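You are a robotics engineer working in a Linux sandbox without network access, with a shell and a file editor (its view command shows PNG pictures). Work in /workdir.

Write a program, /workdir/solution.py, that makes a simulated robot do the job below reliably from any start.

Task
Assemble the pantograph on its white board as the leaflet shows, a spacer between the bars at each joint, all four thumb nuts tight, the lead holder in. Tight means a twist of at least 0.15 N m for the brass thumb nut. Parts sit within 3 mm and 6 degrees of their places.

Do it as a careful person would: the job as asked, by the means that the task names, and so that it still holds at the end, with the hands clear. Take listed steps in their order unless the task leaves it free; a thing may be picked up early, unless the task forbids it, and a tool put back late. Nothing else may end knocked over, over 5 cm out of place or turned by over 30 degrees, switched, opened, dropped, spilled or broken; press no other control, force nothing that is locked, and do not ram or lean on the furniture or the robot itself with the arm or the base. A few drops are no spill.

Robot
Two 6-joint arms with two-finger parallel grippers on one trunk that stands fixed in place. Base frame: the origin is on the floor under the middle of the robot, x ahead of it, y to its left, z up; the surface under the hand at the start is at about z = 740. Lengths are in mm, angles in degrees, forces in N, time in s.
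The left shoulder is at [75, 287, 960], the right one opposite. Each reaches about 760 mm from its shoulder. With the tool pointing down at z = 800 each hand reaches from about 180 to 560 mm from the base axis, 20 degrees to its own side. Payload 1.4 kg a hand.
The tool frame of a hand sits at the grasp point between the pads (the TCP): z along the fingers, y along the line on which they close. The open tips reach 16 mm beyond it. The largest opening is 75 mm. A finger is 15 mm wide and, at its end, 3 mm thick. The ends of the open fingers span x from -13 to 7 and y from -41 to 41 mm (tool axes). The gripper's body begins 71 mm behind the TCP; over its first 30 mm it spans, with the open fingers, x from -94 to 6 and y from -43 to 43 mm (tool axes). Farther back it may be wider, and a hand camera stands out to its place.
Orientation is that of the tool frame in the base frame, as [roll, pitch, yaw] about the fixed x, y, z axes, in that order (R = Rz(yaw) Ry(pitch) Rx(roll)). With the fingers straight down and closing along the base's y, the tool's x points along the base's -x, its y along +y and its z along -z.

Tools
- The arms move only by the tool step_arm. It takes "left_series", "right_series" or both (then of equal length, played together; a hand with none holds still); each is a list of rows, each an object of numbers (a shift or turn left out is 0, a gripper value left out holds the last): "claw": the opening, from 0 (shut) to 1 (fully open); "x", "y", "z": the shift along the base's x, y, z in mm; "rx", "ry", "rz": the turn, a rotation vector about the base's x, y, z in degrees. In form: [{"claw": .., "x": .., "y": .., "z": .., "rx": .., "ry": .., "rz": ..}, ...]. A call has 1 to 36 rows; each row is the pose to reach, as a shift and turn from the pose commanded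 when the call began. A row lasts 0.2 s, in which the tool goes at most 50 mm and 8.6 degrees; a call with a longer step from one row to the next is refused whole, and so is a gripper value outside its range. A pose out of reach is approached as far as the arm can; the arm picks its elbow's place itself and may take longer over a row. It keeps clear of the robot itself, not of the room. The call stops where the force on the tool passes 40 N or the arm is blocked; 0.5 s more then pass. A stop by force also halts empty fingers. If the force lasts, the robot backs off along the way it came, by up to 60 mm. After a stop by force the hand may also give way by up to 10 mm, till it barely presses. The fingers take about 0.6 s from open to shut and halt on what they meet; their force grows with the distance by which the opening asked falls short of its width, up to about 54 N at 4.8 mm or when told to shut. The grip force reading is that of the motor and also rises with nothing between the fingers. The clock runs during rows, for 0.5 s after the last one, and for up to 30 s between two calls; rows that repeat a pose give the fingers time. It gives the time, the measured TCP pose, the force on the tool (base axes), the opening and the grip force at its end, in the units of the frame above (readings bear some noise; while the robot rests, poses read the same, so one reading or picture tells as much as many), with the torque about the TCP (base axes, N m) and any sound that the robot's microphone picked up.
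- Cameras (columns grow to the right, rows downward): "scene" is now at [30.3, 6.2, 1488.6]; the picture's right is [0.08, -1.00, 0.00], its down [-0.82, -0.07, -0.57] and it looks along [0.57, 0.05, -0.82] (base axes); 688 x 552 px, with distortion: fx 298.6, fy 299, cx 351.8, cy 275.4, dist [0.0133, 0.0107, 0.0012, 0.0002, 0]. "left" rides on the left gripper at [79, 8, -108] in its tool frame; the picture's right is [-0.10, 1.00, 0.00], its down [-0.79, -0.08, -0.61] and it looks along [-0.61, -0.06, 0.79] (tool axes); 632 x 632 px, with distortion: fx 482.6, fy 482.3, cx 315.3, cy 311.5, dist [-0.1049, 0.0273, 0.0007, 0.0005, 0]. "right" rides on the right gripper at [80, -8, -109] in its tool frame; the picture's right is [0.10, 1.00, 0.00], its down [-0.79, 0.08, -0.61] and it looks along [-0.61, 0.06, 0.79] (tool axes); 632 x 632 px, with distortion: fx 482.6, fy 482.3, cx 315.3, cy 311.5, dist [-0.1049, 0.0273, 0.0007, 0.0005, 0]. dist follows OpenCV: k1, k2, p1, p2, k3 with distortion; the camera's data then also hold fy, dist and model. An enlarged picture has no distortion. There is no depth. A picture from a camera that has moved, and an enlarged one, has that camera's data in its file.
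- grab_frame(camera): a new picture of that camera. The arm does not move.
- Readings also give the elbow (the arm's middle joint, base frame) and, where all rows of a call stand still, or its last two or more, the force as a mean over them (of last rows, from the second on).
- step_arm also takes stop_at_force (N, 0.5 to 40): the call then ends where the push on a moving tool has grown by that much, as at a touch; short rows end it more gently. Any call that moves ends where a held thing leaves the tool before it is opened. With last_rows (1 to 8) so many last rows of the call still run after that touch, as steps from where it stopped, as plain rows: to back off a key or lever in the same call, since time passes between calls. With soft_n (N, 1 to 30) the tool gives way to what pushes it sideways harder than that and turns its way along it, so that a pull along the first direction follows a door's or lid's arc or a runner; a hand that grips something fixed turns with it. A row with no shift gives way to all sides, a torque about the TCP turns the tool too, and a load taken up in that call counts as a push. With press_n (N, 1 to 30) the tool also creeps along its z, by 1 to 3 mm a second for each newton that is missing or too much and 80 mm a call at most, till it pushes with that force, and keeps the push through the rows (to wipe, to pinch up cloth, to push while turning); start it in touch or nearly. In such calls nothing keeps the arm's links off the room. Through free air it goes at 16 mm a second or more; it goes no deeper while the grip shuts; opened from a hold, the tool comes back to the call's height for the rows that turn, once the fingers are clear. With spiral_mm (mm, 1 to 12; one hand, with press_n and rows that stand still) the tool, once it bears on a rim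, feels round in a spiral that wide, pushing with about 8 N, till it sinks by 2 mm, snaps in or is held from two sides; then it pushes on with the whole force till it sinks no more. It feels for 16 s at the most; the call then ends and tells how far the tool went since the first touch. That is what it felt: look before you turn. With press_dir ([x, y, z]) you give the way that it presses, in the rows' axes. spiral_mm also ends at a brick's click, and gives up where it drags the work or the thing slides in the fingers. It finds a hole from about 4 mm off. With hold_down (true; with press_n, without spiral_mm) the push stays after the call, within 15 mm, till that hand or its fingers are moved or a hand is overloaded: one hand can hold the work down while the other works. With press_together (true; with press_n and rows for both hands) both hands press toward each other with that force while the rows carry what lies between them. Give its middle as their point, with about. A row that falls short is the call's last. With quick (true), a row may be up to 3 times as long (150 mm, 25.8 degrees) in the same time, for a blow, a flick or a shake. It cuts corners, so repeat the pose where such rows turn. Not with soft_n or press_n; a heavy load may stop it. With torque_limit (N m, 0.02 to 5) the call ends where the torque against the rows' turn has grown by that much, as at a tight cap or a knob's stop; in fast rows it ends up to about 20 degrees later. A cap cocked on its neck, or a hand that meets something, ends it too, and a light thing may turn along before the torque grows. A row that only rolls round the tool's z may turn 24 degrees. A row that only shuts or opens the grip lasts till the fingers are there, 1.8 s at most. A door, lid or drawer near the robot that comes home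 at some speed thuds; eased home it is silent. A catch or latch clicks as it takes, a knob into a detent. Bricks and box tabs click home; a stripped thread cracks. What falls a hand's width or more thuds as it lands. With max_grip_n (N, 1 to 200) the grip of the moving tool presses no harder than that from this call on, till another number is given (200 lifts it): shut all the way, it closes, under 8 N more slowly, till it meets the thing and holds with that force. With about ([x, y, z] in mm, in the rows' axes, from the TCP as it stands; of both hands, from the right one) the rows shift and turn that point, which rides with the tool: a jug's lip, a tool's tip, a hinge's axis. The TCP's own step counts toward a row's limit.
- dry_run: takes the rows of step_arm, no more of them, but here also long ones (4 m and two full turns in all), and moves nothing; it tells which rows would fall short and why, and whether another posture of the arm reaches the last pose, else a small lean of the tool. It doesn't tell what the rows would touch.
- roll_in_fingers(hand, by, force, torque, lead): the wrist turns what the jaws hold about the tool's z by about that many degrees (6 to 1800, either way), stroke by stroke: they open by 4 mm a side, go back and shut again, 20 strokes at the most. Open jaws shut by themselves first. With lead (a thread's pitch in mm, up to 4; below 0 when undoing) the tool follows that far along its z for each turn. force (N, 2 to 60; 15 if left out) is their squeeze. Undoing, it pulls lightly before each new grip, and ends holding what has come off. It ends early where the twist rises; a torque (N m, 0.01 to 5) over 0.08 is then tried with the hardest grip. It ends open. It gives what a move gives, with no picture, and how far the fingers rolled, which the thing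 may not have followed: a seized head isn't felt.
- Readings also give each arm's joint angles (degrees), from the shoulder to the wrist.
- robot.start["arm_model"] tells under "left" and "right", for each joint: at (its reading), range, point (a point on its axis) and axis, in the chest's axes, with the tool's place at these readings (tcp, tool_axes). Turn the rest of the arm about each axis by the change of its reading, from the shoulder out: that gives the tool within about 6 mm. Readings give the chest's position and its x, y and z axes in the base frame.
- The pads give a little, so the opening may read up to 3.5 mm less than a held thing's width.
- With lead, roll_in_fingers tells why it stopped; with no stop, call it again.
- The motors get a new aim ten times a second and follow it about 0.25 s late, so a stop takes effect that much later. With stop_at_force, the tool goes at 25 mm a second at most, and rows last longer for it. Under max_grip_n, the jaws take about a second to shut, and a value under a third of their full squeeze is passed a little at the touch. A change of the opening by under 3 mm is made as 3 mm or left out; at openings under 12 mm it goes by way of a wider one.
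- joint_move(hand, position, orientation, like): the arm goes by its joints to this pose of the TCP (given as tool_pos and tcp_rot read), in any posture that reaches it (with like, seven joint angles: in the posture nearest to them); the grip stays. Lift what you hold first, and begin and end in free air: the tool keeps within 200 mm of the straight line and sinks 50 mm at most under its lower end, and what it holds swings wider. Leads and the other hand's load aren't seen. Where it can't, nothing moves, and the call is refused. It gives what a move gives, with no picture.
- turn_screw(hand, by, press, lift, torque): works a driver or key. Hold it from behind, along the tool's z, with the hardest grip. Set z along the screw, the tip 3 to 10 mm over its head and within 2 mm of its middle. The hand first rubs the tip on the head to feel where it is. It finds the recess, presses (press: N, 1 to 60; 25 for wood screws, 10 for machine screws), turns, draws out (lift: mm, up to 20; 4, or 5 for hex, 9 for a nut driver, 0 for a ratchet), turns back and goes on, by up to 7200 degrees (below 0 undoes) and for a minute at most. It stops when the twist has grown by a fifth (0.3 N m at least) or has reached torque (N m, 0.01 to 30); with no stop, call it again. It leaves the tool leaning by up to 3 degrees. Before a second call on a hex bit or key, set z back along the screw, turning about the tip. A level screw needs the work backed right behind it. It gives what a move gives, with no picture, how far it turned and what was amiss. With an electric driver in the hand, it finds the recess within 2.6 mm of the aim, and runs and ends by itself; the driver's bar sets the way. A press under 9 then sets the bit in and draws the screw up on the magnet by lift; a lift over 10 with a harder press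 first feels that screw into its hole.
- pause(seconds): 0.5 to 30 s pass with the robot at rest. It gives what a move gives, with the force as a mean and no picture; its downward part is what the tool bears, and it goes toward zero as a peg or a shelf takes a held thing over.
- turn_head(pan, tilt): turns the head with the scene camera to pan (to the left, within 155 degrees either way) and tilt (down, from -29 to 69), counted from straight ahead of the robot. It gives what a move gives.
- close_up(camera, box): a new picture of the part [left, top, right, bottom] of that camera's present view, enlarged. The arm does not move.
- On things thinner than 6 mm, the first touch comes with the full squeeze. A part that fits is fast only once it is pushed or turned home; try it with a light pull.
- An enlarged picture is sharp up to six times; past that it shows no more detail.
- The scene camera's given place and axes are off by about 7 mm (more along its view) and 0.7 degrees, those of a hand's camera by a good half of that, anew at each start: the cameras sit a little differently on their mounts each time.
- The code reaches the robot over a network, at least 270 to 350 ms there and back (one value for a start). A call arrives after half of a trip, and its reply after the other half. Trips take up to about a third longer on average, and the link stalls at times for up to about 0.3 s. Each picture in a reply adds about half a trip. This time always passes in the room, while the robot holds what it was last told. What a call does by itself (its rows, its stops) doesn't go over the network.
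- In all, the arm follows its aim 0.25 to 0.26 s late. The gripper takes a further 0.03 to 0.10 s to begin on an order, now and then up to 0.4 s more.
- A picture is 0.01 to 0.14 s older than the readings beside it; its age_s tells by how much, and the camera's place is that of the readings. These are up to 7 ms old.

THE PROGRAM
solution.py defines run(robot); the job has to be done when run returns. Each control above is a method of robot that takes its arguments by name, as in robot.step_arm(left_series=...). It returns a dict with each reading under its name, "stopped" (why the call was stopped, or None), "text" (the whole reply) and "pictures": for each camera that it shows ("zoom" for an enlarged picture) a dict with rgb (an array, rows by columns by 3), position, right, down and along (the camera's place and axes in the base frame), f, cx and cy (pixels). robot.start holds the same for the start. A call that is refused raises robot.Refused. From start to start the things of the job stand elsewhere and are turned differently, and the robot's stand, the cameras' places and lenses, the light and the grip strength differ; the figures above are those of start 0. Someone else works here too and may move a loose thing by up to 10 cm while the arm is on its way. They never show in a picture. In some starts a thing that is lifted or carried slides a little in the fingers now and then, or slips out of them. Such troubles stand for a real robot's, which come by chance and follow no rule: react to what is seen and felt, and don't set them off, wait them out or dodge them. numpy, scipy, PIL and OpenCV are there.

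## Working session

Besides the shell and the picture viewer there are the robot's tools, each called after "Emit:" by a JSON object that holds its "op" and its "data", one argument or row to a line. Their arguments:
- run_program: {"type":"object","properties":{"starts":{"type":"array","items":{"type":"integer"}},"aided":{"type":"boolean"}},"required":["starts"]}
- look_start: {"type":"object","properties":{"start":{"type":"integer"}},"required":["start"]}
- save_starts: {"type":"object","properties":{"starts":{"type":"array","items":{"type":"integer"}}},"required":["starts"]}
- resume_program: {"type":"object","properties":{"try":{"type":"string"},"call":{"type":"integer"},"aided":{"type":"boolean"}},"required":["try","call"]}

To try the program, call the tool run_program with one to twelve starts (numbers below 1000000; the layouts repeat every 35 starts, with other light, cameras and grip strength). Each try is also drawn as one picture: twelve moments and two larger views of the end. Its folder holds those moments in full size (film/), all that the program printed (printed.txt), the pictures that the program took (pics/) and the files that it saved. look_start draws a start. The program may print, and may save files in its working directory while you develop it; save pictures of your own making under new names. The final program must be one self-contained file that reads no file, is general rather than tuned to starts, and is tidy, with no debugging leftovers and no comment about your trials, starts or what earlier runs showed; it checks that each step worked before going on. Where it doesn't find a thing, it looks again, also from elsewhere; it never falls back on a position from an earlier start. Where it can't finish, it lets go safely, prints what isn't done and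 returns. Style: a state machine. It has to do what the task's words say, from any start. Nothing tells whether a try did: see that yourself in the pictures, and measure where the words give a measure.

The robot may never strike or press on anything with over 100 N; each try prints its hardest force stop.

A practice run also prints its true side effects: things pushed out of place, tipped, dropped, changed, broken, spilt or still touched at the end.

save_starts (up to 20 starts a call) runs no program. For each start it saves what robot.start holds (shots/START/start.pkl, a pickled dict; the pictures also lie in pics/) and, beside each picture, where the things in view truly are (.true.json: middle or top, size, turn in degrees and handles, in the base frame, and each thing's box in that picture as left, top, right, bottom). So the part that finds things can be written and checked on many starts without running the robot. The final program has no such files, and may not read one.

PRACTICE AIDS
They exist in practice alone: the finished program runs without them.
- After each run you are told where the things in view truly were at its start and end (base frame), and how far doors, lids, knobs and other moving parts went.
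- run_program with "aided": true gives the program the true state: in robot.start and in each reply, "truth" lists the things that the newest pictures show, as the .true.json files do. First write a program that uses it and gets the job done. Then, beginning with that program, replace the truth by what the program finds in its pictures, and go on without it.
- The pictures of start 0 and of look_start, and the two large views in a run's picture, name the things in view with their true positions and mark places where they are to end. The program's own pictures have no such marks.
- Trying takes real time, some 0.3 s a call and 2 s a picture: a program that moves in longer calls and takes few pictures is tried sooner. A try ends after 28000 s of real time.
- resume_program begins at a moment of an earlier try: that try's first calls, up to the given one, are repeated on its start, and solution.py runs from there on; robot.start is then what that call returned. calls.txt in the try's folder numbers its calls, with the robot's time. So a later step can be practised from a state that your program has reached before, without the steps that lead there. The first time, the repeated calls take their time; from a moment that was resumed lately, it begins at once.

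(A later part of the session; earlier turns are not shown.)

```bash
cd /workdir; grep -vE "line|settle|step|sight|== (CH|CA|IN|FE)|\] board" runs/025_start70/log.txt | awk -F'[][ ]' '$2>=100' | awk '!/seen/ || $5+$6+0>0.5' | cut -c1-190 | head -80
```

```text
[104 255s] load red tracer pivot [ 0.8 -0.2 -0.9  0.1  0.1 -0.1] 0.58 312 truth [482.0, 99.0, 779.0] tilt 0 yaw -96.0 d [ 0.4  0.  -0.3] mytilt 0.3
[113 270s]   pressed [ 0.3  0.8 -0.4 -0.1  0.1 -0. ] F[-2.2, -2.1, 2.4] T[-0.01, 0.02, -0.02] gap 4.2
[117 274s] mounted red tracer pivot [ 0.8 -0.6 -0.  -0.3  0.1  0.1] 0.6 346 truth [483.0, 100.0, 773.0] tilt 0 yaw -95.0 d [ 0.1 -1.3  0.5] mytilt 0.3
[117 274s] FETCH black pivot in the top pocket right cost 12.38 at [ 634.5 -385.1  750. ] lean 40.07 width 20 skew 0 slack 0.0 roll -0.0
[119 292s] loose black pivot [ 3.8 -1.  -1.9  0.  -0.1 -0.2] 0.98 298 truth [652.0, -384.0, 750.0] tilt 90 yaw 115.0 d [ 8.8  2.1 -1.9] mytilt 89.9
[123 299s] gripped 18.9 [ 1.6  0.2 -0.1 -0.  -0.4  0. ]
[125 301s] load black pivot [-4.2  0.3  2.4  0.2 -1.6  0. ] 0.97 132 truth [648.0, -384.0, 812.0] tilt 90 yaw -152.0 d [14.2 -0.8  0.3] mytilt 88.5
[125 301s] CARRY False [376.1  68.1 750. ] lean 38.4
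[127 310s] load black pivot [-0.2  0.1  0.3 -0.  -0.   0. ] 0.9 133 truth [388.0, 88.0, 811.0] tilt 92 yaw -107.0 d [-3.3  8.1 -1.1] mytilt 90.5
[127 310s] == LAY_DOWN real 735 cpu 109
[133 321s] FETCH black pivot in the top pocket left cost 6.82 at [376.1  68.1 750. ] lean 10.0 width 20 skew 0 slack 0.0 roll 0.0
[136 334s] loose black pivot [ 2.3 -3.2 -1.9 -0.  -0.   0.1] 0.7 381 truth [387.0, 92.0, 750.0] tilt 90 yaw -92.0 d [-1.   4.8 -1.9] mytilt 90.0
[139 340s] gripped 19.2 [ 0.7 -0.3  0.9  0.   0.  -0.2]
[141 342s] load black pivot [ 0.1  0.2 -0.1 -0.  -0.1 -0. ] 0.86 263 truth [390.0, 92.0, 814.0] tilt 90 yaw 17.0 d [-1.7  4.5 -0.7] mytilt 90.0
[141 342s] CARRY False [474.2 169.5 766. ] lean 9.9
[143 349s] load black pivot [-0.  -0.1  0.  -0.  -0.   0.1] 0.72 266 truth [470.0, 168.0, 816.0] tilt 90 yaw 157.0 d [ 0.   7.1 -1.3] mytilt 90.0
[143 349s] == LAY_DOWN real 796 cpu 111
[149 359s] FETCH black pivot in the top pocket left cost 2.62 at [474.2 169.5 766. ] lean 42.0 width 6 skew 0 slack 0.0 roll 0.0
[151 366s] loose black pivot [ 1.3 -3.  -1.  -0.   0.  -0.4] 0.73 265 truth [471.0, 169.0, 766.0] tilt 90 yaw 43.0 d [ 0.9  4.9 -1. ] mytilt 90.0
[157 375s] gripped 4.2 [ 1.2  0.4  2.4  0.5 -0.9 -0.3]
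[159 377s] load black pivot [-0.7  0.1  0.9 -0.1 -0.   0. ] 0.82 240 truth [469.0, 165.0, 819.0] tilt 88 yaw -145.0 d [ 2.1  5.5 -0.3] mytilt 89.0
[159 377s] CARRY True [653.6  67.6 759. ] lean 47.96
[161 384s] load black pivot [-0.1 -0.1  0.2 -0.  -0.1  0. ] 0.8 239 truth [658.0, 79.0, 830.0] tilt 0 yaw -6.0 d [ 1.8  5.6 -2. ] mytilt 0.5
[170 398s]   pressed [ 1.7 -0.2  0.3 -0.1 -0.5 -0.1] F[-0.5, 1.2, 1.1] T[0.0, -0.01, 0.04] gap 4.2
[174 402s] mounted black pivot [ 0.6  1.4 -0.  -0.3  0.2 -0.3] 0.72 325 truth [660.0, 83.0, 773.0] tilt 0 yaw -6.0 d [1.3 2.3 0.5] mytilt 0.3
[174 402s] FETCH black pivot in the left pocket right cost 4.56 at [ 538.3 -345.2  758. ] lean 10.04 width 6 skew 0 slack 0.0 roll -0.0
[177 416s] loose black pivot [-2.   0.4 -0.4  0.1 -0.  -3.1] 0.67 448 truth [547.0, -333.0, 772.0] tilt 0 yaw 102.0 d [ 6.6 -0.3  0.1] mytilt 0.0
[180 422s] gripped 4.2 [1.  0.4 0.9 0.  0.  0. ]
[182 423s] load black pivot [-0.7  0.3  0.3  0.  -0.2  0. ] 0.72 293 truth [546.0, -332.0, 828.0] tilt 0 yaw 101.0 d [ 7.1 -0.4 -0. ] mytilt 0.1
[182 423s] CARRY False [378.1  -7.4 749. ] lean 9.81
[184 429s] load black pivot [-0.1  0.1  0.3  0.  -0.1  0. ] 0.85 293 truth [388.0, 5.0, 828.0] tilt 0 yaw 143.0 d [ 0.3 -4.8 -0.1] mytilt 0.1
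[184 429s] == LAY_DOWN real 944 cpu 120
[190 440s] FETCH black pivot in the left pocket left cost 0.37 at [378.1  -7.4 749. ] lean 20.0 width 6 skew 0 slack 0.0 roll 0.0
[193 452s] loose black pivot [ 6.4 -5.3  0.3  0.  -0.  -5.8] 0.18 448 truth [361.0, -24.0, 750.0] tilt 90 yaw 143.0 d [34.2 19.8 13.8] mytilt 0.0
[195 455s]   seen black pivot 0.79 [360.6 -24.6 750. ] 90.04 -127.91 False
[195 455s] FETCH black pivot in the left pocket left cost 7.65 at [360.6 -24.6 750. ] lean 10.04 width 20 skew 0 slack 0.0 roll -0.0
[197 464s] loose black pivot [ 0.1  0.3 -1.9 -0.   0.   0.7] 0.82 381 truth [361.0, -24.0, 750.0] tilt 90 yaw 143.0 d [ 2.2 -3.9 -2. ] mytilt 90.0
[202 472s] gripped 18.9 [ 0.2 -0.3  0.5 -0.1 -0.1  0.2]
[204 474s] load black pivot [-1.2  0.1 -0.6  0.   0.1  0.1] 0.79 242 truth [361.0, -24.0, 815.0] tilt 90 yaw 143.0 d [ 1.8 -3.7 -0.9] mytilt 89.8
[204 474s] CARRY False [474.2 169.5 766. ] lean 10.05
[206 479s] load black pivot [-0.  -0.1  0.1  0.  -0.   0.1] 0.71 242 truth [471.0, 171.0, 816.0] tilt 90 yaw 132.0 d [-0.6 -0.6 -1.2] mytilt 89.8
[206 479s] == LAY_DOWN real 1030 cpu 127
[212 490s] FETCH black pivot in the left pocket left cost 2.83 at [474.2 169.5 766. ] lean 42.0 width 6 skew 0 slack 0.0 roll 0.0
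[214 496s] loose black pivot [ 1.1 -0.8  0.2  0.   0.  -0.5] 0.64 297 truth [470.0, 171.0, 766.0] tilt 90 yaw 132.0 d [ 1.9 -1.9  0.2] mytilt 90.0
[219 504s] gripped 4.2 [ 1.1 -0.2  1.4  0.3 -0.5  0. ]
[221 506s] load black pivot [-1.3  0.2  1.3 -0.   0.   0.2] 0.81 241 truth [470.0, 170.0, 822.0] tilt 90 yaw 132.0 d [ 1.9 -1.9  0.9] mytilt 90.1
[221 506s] CARRY True [569.6 141.8 759. ] lean 48.01
[223 512s] load black pivot [-0.3 -0.1  0.5  0.   0.   0.1] 0.86 241 truth [574.0, 153.0, 829.0] tilt 1 yaw -98.0 d [ 4.   1.5 -0.4] mytilt 0.6
[232 527s]   pressed [ 1.8 -0.1 -1.3  0.1 -0.8 -0.2] F[-3.2, 1.6, 3.2] T[0.02, 0.06, -0.01] gap 4.2
[236 530s] mounted black pivot [ 0.6  2.4  0.2 -0.2  0.1 -0.1] 0.69 324 truth [578.0, 153.0, 773.0] tilt 0 yaw -96.0 d [0.2 3.3 0.7] mytilt 0.2
[236 530s] FETCH black pivot in the right pocket right cost 6.14 at [ 694.2 -117.6  758. ] lean 48.08 width 20 skew 24 slack 3.0 roll -0.0
[239 546s] loose black pivot [-2.6 -2.4 -2.1 -0.  -0.  -4. ] 0.36 446 truth [702.0, -105.0, 772.0] tilt 0 yaw -12.0 d [-0.7 -0.1 -1.6] mytilt 0.1
[241 548s]   seen black pivot 0.84 [ 713.6 -112.7  755.5] 0.05 77.08 False
[241 548s] == SEEK real 1194 cpu 135
[243 553s]   seen black pivot 0.83 [ 708.4 -112.5  749. ] 0.01 -13.37 False
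[243 553s] TROUBLE SEEK no black pivot is to be found that can be taken to its place
[243 553s] == RECOVER real 1204 cpu 135
[243 553s] == SURVEY real 1204 cpu 135
[249 560s]   seen black pivot 0.88 [ 689.6 -117.6  758. ] 0.07 78.55 False
[249 560s] FETCH black pivot in the right pocket right cost 20.51 at [ 708.4 -112.5  749. ] lean 58.0 width 6 skew 0 slack 0.0 roll 0.0
[251 595s] loose black pivot [-4.  -3.   2.3 -0.  -0.   2.2] 0.47 344 truth [698.0, -105.0, 772.0] tilt 0 yaw -11.0 d [16.5  3.7 -6.2] mytilt 0.0
[253 598s] TROUBLE FETCH the black pivot is not where it was
[253 598s] == RECOVER real 1291 cpu 162
[253 598s] == SURVEY real 1291 cpu 162
[259 605s]   seen black pivot 0.88 [ 689.6 -117.6  758. ] 0.13 78.37 False
[259 605s] == SEEK real 1316 cpu 165
[269 682s]   seen black pivot 0.56 [ 751.2 -232.5  750. ] 90.08 98.2 False
[269 682s]   seen black pivot 0.54 [ 627.6 -263.8  781.4] 57.07 6.31 False
[269 682s] == SEEK real 1469 cpu 224
[271 690s]   seen black pivot 0.87 [ 690.7 -117.9  758. ] 0.07 80.88 False
[271 690s] TROUBLE SEEK no black pivot is to be found that can be taken to its place
[271 690s] == RECOVER real 1479 cpu 225
[271 690s] == SURVEY real 1479 cpu 225
[277 697s] FETCH black pivot in the right pocket right cost 4.39 at [ 690.7 -117.9  758. ] lean 48.04 width 6 skew 0 slack 0.0 roll -0.0
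[279 711s] loose black pivot [  8.  -10.2   0.3   0.    0.    0.9] 0.25 447 truth [698.0, -105.0, 772.0] tilt 0 yaw -11.0 d [11.  -8.8  0.7] mytilt 0.1
[281 713s]   seen black pivot 0.75 [ 713.6 -108.2  751.6] 0.14 76.78 False
[281 713s] FETCH black pivot in the right pocket right cost 17.9 at [ 713.6 -108.2  751.6] lean 57.88 width 6 skew 0 slack 0.0 roll -0.0
[283 720s] loose black pivot [-3.5 -4.3  1.7  0.1  0.  -6.3] 0.63 375 truth [698.0, -105.0, 772.0] tilt 0 yaw -11.0 d [22.2  6.9 -4.2] mytilt 0.2
[283 720s] FETCH black pivot in the right pocket right cost 12.76 at [ 710.1 -112.4  753.3] lean 57.85 width 6 skew 8 slack 3.0 roll 0.0
[285 750s] loose black pivot [ 6.4 -1.   1.1  0.   0.   2. ] 0.2 366 truth [698.0, -105.0, 772.0] tilt 0 yaw -11.0 d [28.6  6.  -3.1] mytilt 0.2
```

```bash
cd /workdir; wc -l src/*.py; cat src/order.txt; ls; ls runs 2>/dev/null | tail
```

```text
   198 src/arm.py
    12 src/build.py
   196 src/camera.py
   166 src/geometry.py
   170 src/harness.py
   341 src/job.py
   205 src/kinds.py
    41 src/lib.py
    13 src/ovs.py
    94 src/parts.py
   128 src/planner.py
   291 src/scene.py
   167 src/shapes.py
    93 src/sight.py
    31 src/st_elbow.py
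    30 src/st_insert.py
    17 src/t_board.py
    18 src/t_far.py
    25 src/t_hard.py
    53 src/t_job.py
    18 src/t_load.py
    13 src/t_mount.py
    63 src/t_plan.py
    22 src/t_scenes.py
    27 src/t_survey.py
    16 src/t_view.py
  2448 total
geometry.py shapes.py camera.py parts.py kinds.py scene.py arm.py planner.py sight.py job.py
cases
dev
exp
old
pics
runs
shots
solution.py
src
start0
025_start81
025_start83
025_start84
025_start86
025_start87
025_start91
025_start93
025_start95
025_start96
025_start97
```

```bash
cd /workdir; cat src/geometry.py src/shapes.py src/camera.py
```

```text
"""Assembles the pantograph: pivots, lower bars, spacers, upper bars, thumb nuts, lead holder.

Things are found by fitting models of their edges to the pictures. The white board is the
reference for all places, and each arm is calibrated against it. Lengths are in mm, angles
in degrees; a pose is a 4 x 4 matrix, and most helpers also take stacks of them.
"""
import contextlib
import functools
import itertools
import math
from dataclasses import dataclass, field, replace
from enum import Enum, auto

import cv2
import numpy as np
from scipy.spatial import ConvexHull
from scipy.spatial.transform import Rotation
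from scipy.stats.qmc import Halton


# ---------------------------------------------------------------- poses

IDENTITY = np.eye(3)
EX, EY, EZ = IDENTITY


def norm(vectors):
    return np.sqrt(np.einsum("...i,...i", vectors, vectors))


def unit(vectors):
    return vectors / (norm(vectors)[..., None] + 1e-12)


def stack(*columns):
    return np.stack(np.broadcast_arrays(*columns), -1).astype(float)


def turn(axis, angle):
    """The rotation about a coordinate axis (0, 1 or 2)."""
    c, s = np.cos(np.radians(angle)), np.sin(np.radians(angle))
    R = np.tile(IDENTITY, np.shape(angle) + (1, 1))
    i, j = (axis + 1) % 3, (axis + 2) % 3
    R[..., i, i], R[..., i, j], R[..., j, i], R[..., j, j] = c, -s, s, c
    return R


def rot(vector):
    matrices = Rotation.from_rotvec(np.radians(vector).reshape(-1, 3)).as_matrix()
    return matrices.reshape(np.shape(vector) + (3,))


def rotvec(R):
    return np.degrees(Rotation.from_matrix(R.reshape(-1, 3, 3)).as_rotvec()).reshape(R.shape[:-1])


def pose(R=IDENTITY, p=(0, 0, 0)):
    T = np.zeros(np.broadcast_shapes(np.shape(R)[:-2], np.shape(p)[:-1]) + (4, 4))
    T[..., :3, :3], T[..., :3, 3], T[..., 3, 3] = R, p, 1.0
    return T


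def flat(x, y, z, yaw=0.0):
    return pose(turn(2, yaw), stack(x, y, z))


def inv(T):
    R = T[..., :3, :3].swapaxes(-1, -2)
    return pose(R, -(R @ T[..., :3, 3:])[..., 0])


def apply(T, points):
    """The points as carried by a pose, or by each pose of a stack."""
    carried = T[..., :3, :3].reshape(-1, 3) @ np.reshape(points, (-1, 3)).T + T[..., :3, 3].reshape(-1, 1)
    return np.moveaxis(carried.reshape(T.shape[:-2] + (3,) + np.shape(points)[:-1]), T.ndim - 2, -1)


def shifted(T, shift):
    return pose(T[..., :3, :3], T[..., :3, 3] + shift)


def raised(T, height):
    return shifted(T, stack(0, 0, height))


def difference(a, b):
    """The shift and the rotation vector that take pose b to pose a."""
    turned = rotvec(a[..., :3, :3] @ b[..., :3, :3].swapaxes(-1, -2))
    return np.concatenate([a[..., :3, 3] - b[..., :3, 3], turned], -1)


def displaced(T, change):
    return pose(rot(change[..., 3:]) @ T[..., :3, :3], T[..., :3, 3] + change[..., :3])


def twist(frame, vector):
    """The motion by a shift and a rotation vector that are given in a frame."""
    return frame @ pose(rot(vector[..., 3:]), vector[..., :3]) @ inv(frame)


def heading(vector):
    return np.degrees(np.arctan2(vector[..., 1], vector[..., 0]))


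def tilt(T):
    return np.degrees(np.arccos(np.clip(T[..., 2, 2], -1, 1)))


def tool_rot(yaw, pitch):
    """Fingers down and the camera behind them, then leaning back by pitch and heading along yaw."""
    return turn(2, yaw) @ turn(1, 180.0 - np.asarray(pitch))


def combinations(*values):
    return np.array(list(itertools.product(*values)), float)


def grid(*ranges):
    """All combinations of the values -half ... half in steps, for pairs (half, step); 0 stands for none."""
    return combinations(*[np.arange(-(r[0] // r[1]), r[0] // r[1] + 1) * r[1] if r else [0] for r in ranges])


# ---------------------------------------------------------------- kinematics

SIDE = {"left": 1.0, "right": -1.0}
ARM_BASE = {hand: np.array([60.0, 300.0 * side, 960.0]) for hand, side in SIDE.items()}
JOINT_LOW = np.array([-145.0, -85.0, 22.0, -86.5, 4.0, -116.0])
JOINT_HIGH = np.array([170.0, 115.0, 172.0, 86.5, 176.0, 116.0])
SHOULDER, UPPER_ARM, FOREARM, FOREARM_BEND, WRIST_LINK = 20.0, 264.0, 252.24, 13.76, 74.0
WRIST_IN_TOOL = np.array([-44.0, 0.0, -166.3])


def link_angles(q):
    """How far the upper arm, the forearm and the wrist link lean from the vertical, in radians."""
    return np.radians([q[..., 1], q[..., 1] + q[..., 2] - FOREARM_BEND, q[..., 1] + q[..., 2] + q[..., 3]])


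def forward(hand, q):
    """The tool's pose for six joint angles."""
    side, (a, b, c) = SIDE[hand], link_angles(q)
    wrist = stack(SHOULDER + UPPER_ARM * np.sin(a) + FOREARM * np.sin(b) + WRIST_LINK * np.sin(c), 0,
                  UPPER_ARM * np.cos(a) + FOREARM * np.cos(b) + WRIST_LINK * np.cos(c))
    R = turn(1, np.degrees(c)) @ turn(0, -side * (q[..., 4] - 90)) @ turn(2, -side * q[..., 5])
    return pose(turn(2, -side * q[..., 0]), ARM_BASE[hand]) @ pose(R, wrist - R @ WRIST_IN_TOOL)


def inverse(hand, T):
    """The joint angles for a pose, elbow up; out of reach, the arm is stretched toward it."""
    side, wrist = SIDE[hand], apply(T, WRIST_IN_TOOL) - ARM_BASE[hand]
    R = turn(2, -heading(wrist)) @ T[..., :3, :3]
    lean = np.arctan2(R[..., 0, 2], R[..., 2, 2]) % (2 * np.pi)
    swing, roll = np.arcsin(np.clip(-R[..., 1, 2], -1, 1)), np.arctan2(R[..., 1, 0], R[..., 1, 1])
    out = norm(wrist[..., :2]) - SHOULDER - WRIST_LINK * np.sin(lean)
    up = wrist[..., 2] - WRIST_LINK * np.cos(lean)
    bend = np.arccos(np.clip((out ** 2 + up ** 2 - UPPER_ARM ** 2 - FOREARM ** 2) / (2 * UPPER_ARM * FOREARM), -1, 1))
    rise = np.arctan2(out, up) - np.arctan2(FOREARM * np.sin(bend), UPPER_ARM + FOREARM * np.cos(bend))
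    q = np.degrees(stack(-side * np.radians(heading(wrist)), rise, bend, lean - rise - bend, -side * swing, -side * roll))
    return q + [0, 0, FOREARM_BEND, -FOREARM_BEND, 90, 0]


def gravity_loads(hand, q):
    """Rough torques (N m) that the arm's own weight puts on its joints."""
    (a, b, c), swing = link_angles(q), np.radians(q[..., 4] - 90)
    wrist = (0.8 + 0.52 * np.cos(swing)) * np.sin(c)
    elbow = wrist + 4.9 * np.sin(b)
    return stack(0, elbow + 7.9 * np.sin(a), elbow, wrist, 0.52 * np.sin(swing) * np.cos(c), 0)
# ---------------------------------------------------------------- shapes

CONVEX, CONCAVE, ROD_LEFT, ROD_RIGHT = range(4)


class Solid:
    """A convex body."""

    def __init__(self, corners):
        self.corners = np.asarray(corners, float)
        hull = ConvexHull(self.corners)
        self.planes, self.faces = np.unique(np.round(hull.equations, 5), axis=0), self.corners[hull.simplices]
        self.centre = (self.corners.min(0) + self.corners.max(0)) / 2
        self.radius = norm(self.corners - self.centre).max()

    def skin(self, spacing):
        """Points all over its surface, about that far apart, its corners among them."""
        points = [self.corners]
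        for a, b, c in self.faces:
            count = math.ceil(2 * max(norm(a - b), norm(b - c), norm(c - a)) / spacing)
            shares = combinations(range(count + 1), range(count + 1)) / count
            points.append(a + shares[shares.sum(1) <= 1.0001] @ np.array([b - a, c - a]))
        points = np.concatenate(points)
        points = points[np.argsort(-self.depth(points, 2), kind="stable")]
        _, first = np.unique(np.round((points - self.centre) / spacing), axis=0, return_index=True)
        return np.unique(np.r_[self.corners, points[first]], axis=0)

    def depth(self, points, rank=1):
        """How far points lie outside the nearest face (or the second nearest); below 0 inside."""
        return np.sort(points @ self.planes[:, :3].T + self.planes[:, 3], -1)[..., -rank]


class Shape:
    """A rigid thing as convex solids (for hiding and touching) and sampled edges (for fitting)."""

    STEP = 0.5

    def __init__(self):
        self.solids, self.edges = [], np.zeros((0, 14))

    def _add(self, points, tangents, first, second, radius, mode):
        columns = [np.broadcast_to(c, points.shape) for c in (points, tangents, first, second)]
        self.edges = np.r_[self.edges, np.hstack(columns + [np.broadcast_to([radius, mode], (len(points), 2))])]
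        return self

    def line(self, a, b, first=EZ, second=0.0, radius=0.0, mode=CONVEX):
        """An edge between faces with the normals first and second, rounded by radius."""
        a, b = np.asarray(a, float), np.asarray(b, float)
        count = max(1, int(norm(b - a) / self.STEP))
        return self._add(a + np.outer((np.arange(count) + 0.5) / count, b - a), unit(b - a), first, second, radius, mode)

    def ring(self, radius, z, up=1.0, out=1.0, mode=CONVEX, at=(0, 0)):
        radial = turn(2, np.linspace(0, 360, int(2 * np.pi * radius / self.STEP), endpoint=False)) @ EX
        return self._add(radial * radius + [*at, z], np.cross(EZ, radial), EZ * up, radial * out, 0.0, mode)

    def rod(self, radius, low, high, at=(0, 0)):
        for mode in (ROD_LEFT, ROD_RIGHT):
            self.line([*at, low], [*at, high], 0.0, 0.0, radius, mode)
        return self

    def hull(self, corners):
        self.solids.append(Solid(corners))
        return self

    def block(self, low, high):
        return self.hull(combinations(*zip(low, high)))

    def drum(self, radius, low, high, at=(0, 0)):
        rim = turn(2, np.arange(0, 360, 22.5)) @ EX * radius
        return self.hull(np.r_[rim + [*at, low], rim + [*at, high]])

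    def box(self, low, high, radius=0.0, foot=True):
        """A block with its twelve edges, rounded by radius; those of its foot may be left out."""
        inner = np.array([low, high], float) + [[radius], [-radius]]
        for k, si, sj in itertools.product(range(3), (0, 1), (0, 1)):
            i, j, ends = (k + 1) % 3, (k + 2) % 3, inner.copy()
            ends[:, i], ends[:, j] = inner[si, i], inner[sj, j]
            if foot or ends[1, 2] > inner[0, 2]:
                self.line(*ends, IDENTITY[i] * (2 * si - 1), IDENTITY[j] * (2 * sj - 1), radius)
        return self.block(low, high)

    def skin(self):
        return np.concatenate([solid.skin(4.0) for solid in self.solids])

    def outline(self, eye, stride):
        """The edge points that face an eye, their tangents and, on the silhouette, the way out."""
        e = self.edges[stride // 2::stride]
        point, tangent, first, second, radius, mode = e[:, :3], e[:, 3:6], e[:, 6:9], e[:, 9:12], e[:, 12:13], e[:, 13]
        ray = unit(eye - point)
        facing = stack((first * ray).sum(1), (second * ray).sum(1))
        is_rod, crease, across = mode >= ROD_LEFT, (facing > 0.02).all(1), np.cross(tangent, ray)
        keep = np.where(mode == CONCAVE, (facing > 0.12).all(1), (facing > 0.02).any(1) | is_rod) & (norm(across) > 0.2)
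        sign = np.where(is_rod, np.where(mode == ROD_LEFT, 1.0, -1.0), np.sign((across * (first + second)).sum(1)))
        out = np.where(crease[:, None], (first + second) * 0.7071, unit(across) * sign[:, None])
        rim = (~crease & (norm(second) > 0) | is_rod)[:, None]
        return (point + radius * out)[keep], tangent[keep], (out * rim)[keep]


@dataclass(eq=False)
class Body:
    """A shape at a pose. As a cover it counts as larger by margin; below its floor it is not to be seen."""
    shape: Shape
    pose: np.ndarray
    margin: float = -0.35
    floor: float = -np.inf


def moved(bodies, motion):
    return [replace(body, pose=motion @ body.pose) for body in bodies]


def hidden(points, eye, bodies):
    """Which points lie behind one of the bodies, as seen from the eye."""
    result, distances, ways = np.zeros(len(points), bool), norm(points - eye), unit(points - eye)
    for body in bodies:
        start = apply(inv(body.pose), eye)
        for solid in body.shape.solids:
            offset, radius = solid.centre - start, solid.radius + abs(body.margin)
            grazing = math.sqrt(offset @ offset - radius ** 2) if offset @ offset > radius ** 2 else -np.inf
            index = np.flatnonzero((ways @ (body.pose[:3, :3] @ offset) > grazing) & ~result)
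            if len(index):
                slope = ways[index] @ (body.pose[:3, :3] @ solid.planes[:, :3].T)
                slope[np.abs(slope) < 1e-9] = 1e-9
                cut = (body.margin - solid.planes[:, :3] @ start - solid.planes[:, 3]) / slope
                enter, leave = np.where(slope < 0, cut, 0).max(1), np.where(slope > 0, cut, np.inf).min(1)
                result[index] = np.maximum(enter, 0) < np.minimum(leave, distances[index])
    return result


class Relief:
    """The height of everything on the table, on a grid of millimetres."""

    LOW, SIZE = np.array([-100, -850]), np.array([1100, 1700])

    def __init__(self, bodies, ground):
        self.levels = {0: np.full(self.SIZE, ground, np.float32)}
        for body in bodies:
            for solid in body.shape.solids:
                self._draw(solid, body.pose)

    def _draw(self, solid, T):
        corners = apply(T, solid.corners)[:, :2] - self.LOW
        low, high = (np.clip(v, 0, self.SIZE).astype(int) for v in (corners.min(0), corners.max(0) + 2))
        x, y = np.ogrid[low[0]:high[0], low[1]:high[1]]
        top, bottom = np.inf, -np.inf
        for a, b, c, d in solid.planes @ inv(T):
            z = -(a * (x + self.LOW[0]) + b * (y + self.LOW[1]) + d) / (c if abs(c) > 1e-6 else 1e-6)
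            top, bottom = (top, np.maximum(bottom, z)) if c < -1e-6 else (np.minimum(top, z), bottom)
        patch = self.levels[0][low[0]:high[0], low[1]:high[1]]
        patch[:] = np.where(top > bottom, np.maximum(patch, top), patch)

    def height(self, points, reach=0):
        """The greatest height within a reach of each point."""
        if reach not in self.levels:
            outline = cv2.getStructuringElement(cv2.MORPH_ELLIPSE if reach < 16 else cv2.MORPH_RECT, (2 * reach + 1,) * 2)
            self.levels[reach] = cv2.dilate(self.levels[0], outline)
        i, j = (np.clip(points[..., k] + (0.5 - self.LOW[k]), 0, self.SIZE[k] - 1).astype(np.int32) for k in (0, 1))
        return self.levels[reach][i, j]

    def clearance(self, poses, points, reach=0):
        """For each pose, the least height of points that ride with it over what is within their reach."""
        stacked, points, least = poses.reshape(-1, 4, 4).astype(np.float32), points.astype(np.float32), []
        for chunk in np.array_split(stacked, len(stacked) * len(points) // 400000 + 1):
            placed = apply(chunk, points)
            least.append((placed[..., 2] - self.height(placed, reach)).min(-1))
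        return np.concatenate(least).reshape(poses.shape[:-2])
# ---------------------------------------------------------------- pictures

@dataclass(eq=False)
class View:
    """A picture with its lens, the pose of its camera and what may be in the way in it."""
    rgb: np.ndarray
    camera: np.ndarray
    focal: np.ndarray
    centre: np.ndarray
    dist: np.ndarray
    covers: tuple = ()
    source: "View" = None

    @classmethod
    def of(cls, picture):
        u, _, v = np.linalg.svd(np.column_stack([picture["right"], picture["down"], picture["along"]]))
        return cls(np.asarray(picture["rgb"]), pose(u @ v, picture["position"]),
                   stack(picture["f"], picture.get("fy", picture["f"])), stack(picture["cx"], picture["cy"]),
                   np.asarray(picture.get("dist", np.zeros(5)), float))

    @property
    def eye(self):
        return self.camera[:3, 3]

    @property
    def size(self):
        return np.array(self.rgb.shape[1::-1])

    def tone(self):
        return np.log(cv2.GaussianBlur(self.rgb.astype(np.float32), (0, 0), 0.6) + 40.0)

    def project(self, points):
        """The pixels of points; those behind the camera come to lie far outside the picture."""
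        x, y, z = np.moveaxis(apply(inv(self.camera), points), -1, 0).astype(np.float32)
        x, y = np.where(z > 30, x / np.maximum(z, 30), 9), y / np.maximum(z, 30)
        if self.dist.any():
            (k1, k2, p1, p2, _), r2 = self.dist.tolist(), np.minimum(x * x + y * y, 2.5)
            gain = 1 + (k1 + k2 * r2) * r2 + 2 * (p1 * y + p2 * x)
            x, y = x * gain + p2 * r2, y * gain + p1 * r2
        return np.stack([x * self.focal[0] + self.centre[0], y * self.focal[1] + self.centre[1]], -1)

    def scale(self, point):
        """Pixels to the millimetre at a point."""
        return self.focal[0] / max(apply(inv(self.camera), point)[2], 20.0)

    def frames(self, pixels, border=4):
        (u, v), (width, height) = np.moveaxis(pixels, -1, 0), self.size - 1 - border
        return (u > border) & (v > border) & (u < width) & (v < height)

    def shows(self, points, border=4):
        inside = self.frames(self.project(points), border)
        return inside if self.source is None else inside & self.source.shows(points, border)

    def crop(self, point, span, scale):
        """The picture of a span round a point that a camera turned toward it would take."""
        along = unit(point - self.eye)
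        right = unit(np.cross(self.camera[:3, 1], along))
        camera = pose(np.column_stack([right, np.cross(along, right), along]), self.eye)
        count, distance = int(span * scale), norm(point - self.eye)
        steps = (np.arange(count) - (count - 1) / 2) / scale
        pixels = self.project(apply(camera, stack(steps[None], steps[:, None], distance)))
        rgb = cv2.GaussianBlur(self.rgb, (0, 0), max(0.4 * self.scale(point) / scale - 0.2, 0.1))
        return View(sample(rgb, pixels), camera, np.full(2, scale * distance), np.full(2, (count - 1) / 2),
                    np.zeros(5), self.covers, self)


def sample(image, pixels):
    """The image's values at any array of pixels."""
    listed = np.asarray(pixels, np.float32).reshape(-1, 2)
    padded = np.r_[listed, np.zeros((-len(listed) % 1024 or 1024, 2), np.float32)].reshape(-1, 1024, 2)
    values = cv2.remap(image, padded[..., 0], padded[..., 1], cv2.INTER_LINEAR, borderMode=cv2.BORDER_REPLICATE)
    return values.reshape(padded.size // 2, -1)[:len(listed)].reshape(pixels.shape[:-1] + image.shape[2:])


def take_picture(robot, camera, lens=None, point=None, span=None):
    """A new picture; given a point and the camera's whole view as lens, enlarged to a span round it."""
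    if point is None:
        return View.of(robot.grab_frame(camera=camera)["pictures"][camera])
    half = np.clip(span * lens.scale(point) / lens.size[0], 1 / 6, 0.99) * lens.size / 2
    centre = np.clip(lens.project(point), half, lens.size - half)
    box = [int(round(v)) for v in (*(centre - half), *(centre + half))]
    return View.of(robot.close_up(camera=camera, box=box)["pictures"]["zoom"])


# ---------------------------------------------------------------- fitting edges

INDEPENDENT_POINTS = 30


def visible_edges(view, bodies, covers=(), spacing=4.0):
    """The bodies' edge points that the view shows, with their tangents and ways out."""
    found = []
    for body in bodies:
        stride = int(np.clip(spacing / view.scale(body.pose[:3, 3]) / Shape.STEP, 1, 24))
        points, tangents, outward = body.shape.outline(apply(inv(body.pose), view.eye), stride)
        edges = np.stack([apply(body.pose, points), tangents @ body.pose[:3, :3].T, outward @ body.pose[:3, :3].T])
        found.append(edges[:, edges[0, :, 2] > body.floor])
    edges = np.concatenate(found, 1)
    edges = edges[:, view.shows(edges[0])]
    return edges[:, ~hidden(edges[0], view.eye, [*bodies, *covers, *view.covers])]


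def edge_normals(view, points, tangents):
    pixels = view.project(points)
    return pixels, unit(view.project(points + 0.5 * tangents) - pixels)[..., ::-1] * [-1, 1]


def gradient_products(tone, blur):
    """The structure tensor of the colours, scaled so that a step reads about its height squared."""
    soft, gain = cv2.GaussianBlur(tone, (0, 0), blur), 2.5 * math.hypot(blur, 1.0) / 8
    gx, gy = cv2.Sobel(soft, cv2.CV_32F, 1, 0) * gain, cv2.Sobel(soft, cv2.CV_32F, 0, 1) * gain
    return np.dstack([(gx * gx).mean(2), (gx * gy).mean(2), (gy * gy).mean(2)])


def edge_strength(products, normals):
    """Between 0 and 1: how clearly edges with those normals run there."""
    (xx, xy, yy), (nx, ny) = np.moveaxis(products, -1, 0), np.moveaxis(normals.astype(np.float32), -1, 0)
    across = np.maximum(xx * nx * nx + 2 * xy * nx * ny + yy * ny * ny, 0)
    height, share = np.sqrt(across), across / (xx + yy + 1e-5)
    return height / (height + 0.08) * share * share * share


def nearest_edges(view, pixels, normals, reach):
    """For each point the offset along its normal to the likeliest edge, and that edge's height."""
    steps = np.arange(-reach - 2, reach + 3.0)
    line, along = pixels[:, None] + steps[:, None] * normals[:, None], normals[:, None, ::-1] * [1, -1]
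    profile = np.mean([sample(view.tone, line + k * along) for k in range(-2, 3)], 0)
    slope = np.sqrt(((profile[:, 2:] - profile[:, :-2]) ** 2).mean(2))
    before, middle, after = slope[:, :-2], slope[:, 1:-1], slope[:, 2:]
    height = middle * ((middle >= before) & (middle > after))
    best = np.arange(len(pixels)), (height / (height + 0.1) * np.exp(-0.7 * (steps[2:-2] / reach) ** 2)).argmax(1)
    shift = 0.5 * (before[best] - after[best]) / (before[best] - 2 * middle[best] + after[best] - 1e-9)
    return steps[2:-2][best[1]] + np.clip(shift, -0.5, 0.5), height[best]


@dataclass
class Fit:
    motion: np.ndarray
    vector: np.ndarray
    spread: np.ndarray
    support: float
    count: int


def fit_edges(shots, frame, sigma, start=np.zeros(6), reaches=(8, 6, 4, 3, 2, 2), covers=()):
    """Moves bodies together till their edges lie on those in the pictures.

    A shot is a view and the bodies in it; sigma is the expected size of the motion along and
    about the axes of the frame. The support is the share of edge points that found an edge.
    """
    vector, prior = np.array(start, float), np.diag(np.asarray(sigma, float) ** -2)
    for reach in reaches:
        motion = twist(frame, vector)
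        nudges, rows = twist(frame, vector + 0.05 * np.eye(6)) @ inv(motion), []
        for view, bodies in shots:
            points, tangents, _ = visible_edges(view, moved(bodies, motion), covers)
            pixels, normals = edge_normals(view, points, tangents)
            slopes = ((view.project(apply(nudges, points)) - pixels) * normals).sum(-1) / 0.05
            rows.append(np.column_stack([*slopes, *nearest_edges(view, pixels, normals, reach)]))
        J, miss, height = np.split(np.concatenate(rows), [6, 7], 1)
        if len(J) < 10:
            return Fit(motion, vector, np.asarray(sigma, float), 0.0, len(J))
        step, trust = np.zeros((6, 1)), min(1.0, INDEPENDENT_POINTS / len(J))
        for tolerance in np.geomspace(reach * 0.6, max(0.6, reach * 0.25), 5):
            weight = trust * height ** 2 / (height ** 2 + 0.04 ** 2) / (1 + ((miss - J @ step) / tolerance) ** 2) ** 2
            information = J.T @ (J * weight) + prior
            step = np.linalg.solve(information, J.T @ (weight * miss) - prior @ vector[:, None])
        vector = vector + step[:, 0]
    support = float(np.mean((np.abs(miss - J @ step) < 1.2) & (height > 0.025)))
    return Fit(twist(frame, vector), vector, np.sqrt(np.diag(np.linalg.inv(information))), support, len(J))


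def search_edges(view, bodies, frame, vectors, blur, covers=()):
    """The edge strength that the bodies gather under trial motions; a few edge points weed out the poor ones first."""
    points, tangents, _ = visible_edges(view, bodies, covers)
    products, motions, left = gradient_products(view.tone, blur), twist(frame, vectors), np.arange(len(vectors))
    for count in (48, 200):
        scores, some = np.zeros(len(vectors)), np.linspace(0, len(points) - 1, min(len(points), count)).astype(int)
        for batch in np.array_split(left, len(left) * count // 30000 + 1) if len(points) >= 10 else ():
            trial = apply(motions[batch], points[some])
            pixels, normals = edge_normals(view, trial, apply(pose(motions[batch, :3, :3]), tangents[some]))
            scores[batch] = (edge_strength(sample(products, pixels), normals) * view.frames(pixels)).mean(1)
        left = np.argsort(-scores)[:len(vectors) // 15 + 100]
    return scores


def align(shots, frame, sigma, vectors, blur=2.0, tries=2, covers=(), **options):
    """The best fit from the most promising of the trial motions."""
    scores = sum(search_edges(view, bodies, frame, vectors, blur, covers) for view, bodies in shots)
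    steps, fits = [np.diff(np.unique(values)).min(initial=np.inf) for values in vectors.T], []
    for _ in range(min(tries, len(vectors))):
        start = vectors[scores.argmax()]
        fits.append(fit_edges(shots, frame, sigma, start, covers=covers, **options))
        scores[(np.abs(vectors - start) < 1.5 * np.array(steps)).all(1)] = -1.0
    return max(fits, key=lambda fit: fit.support)
```

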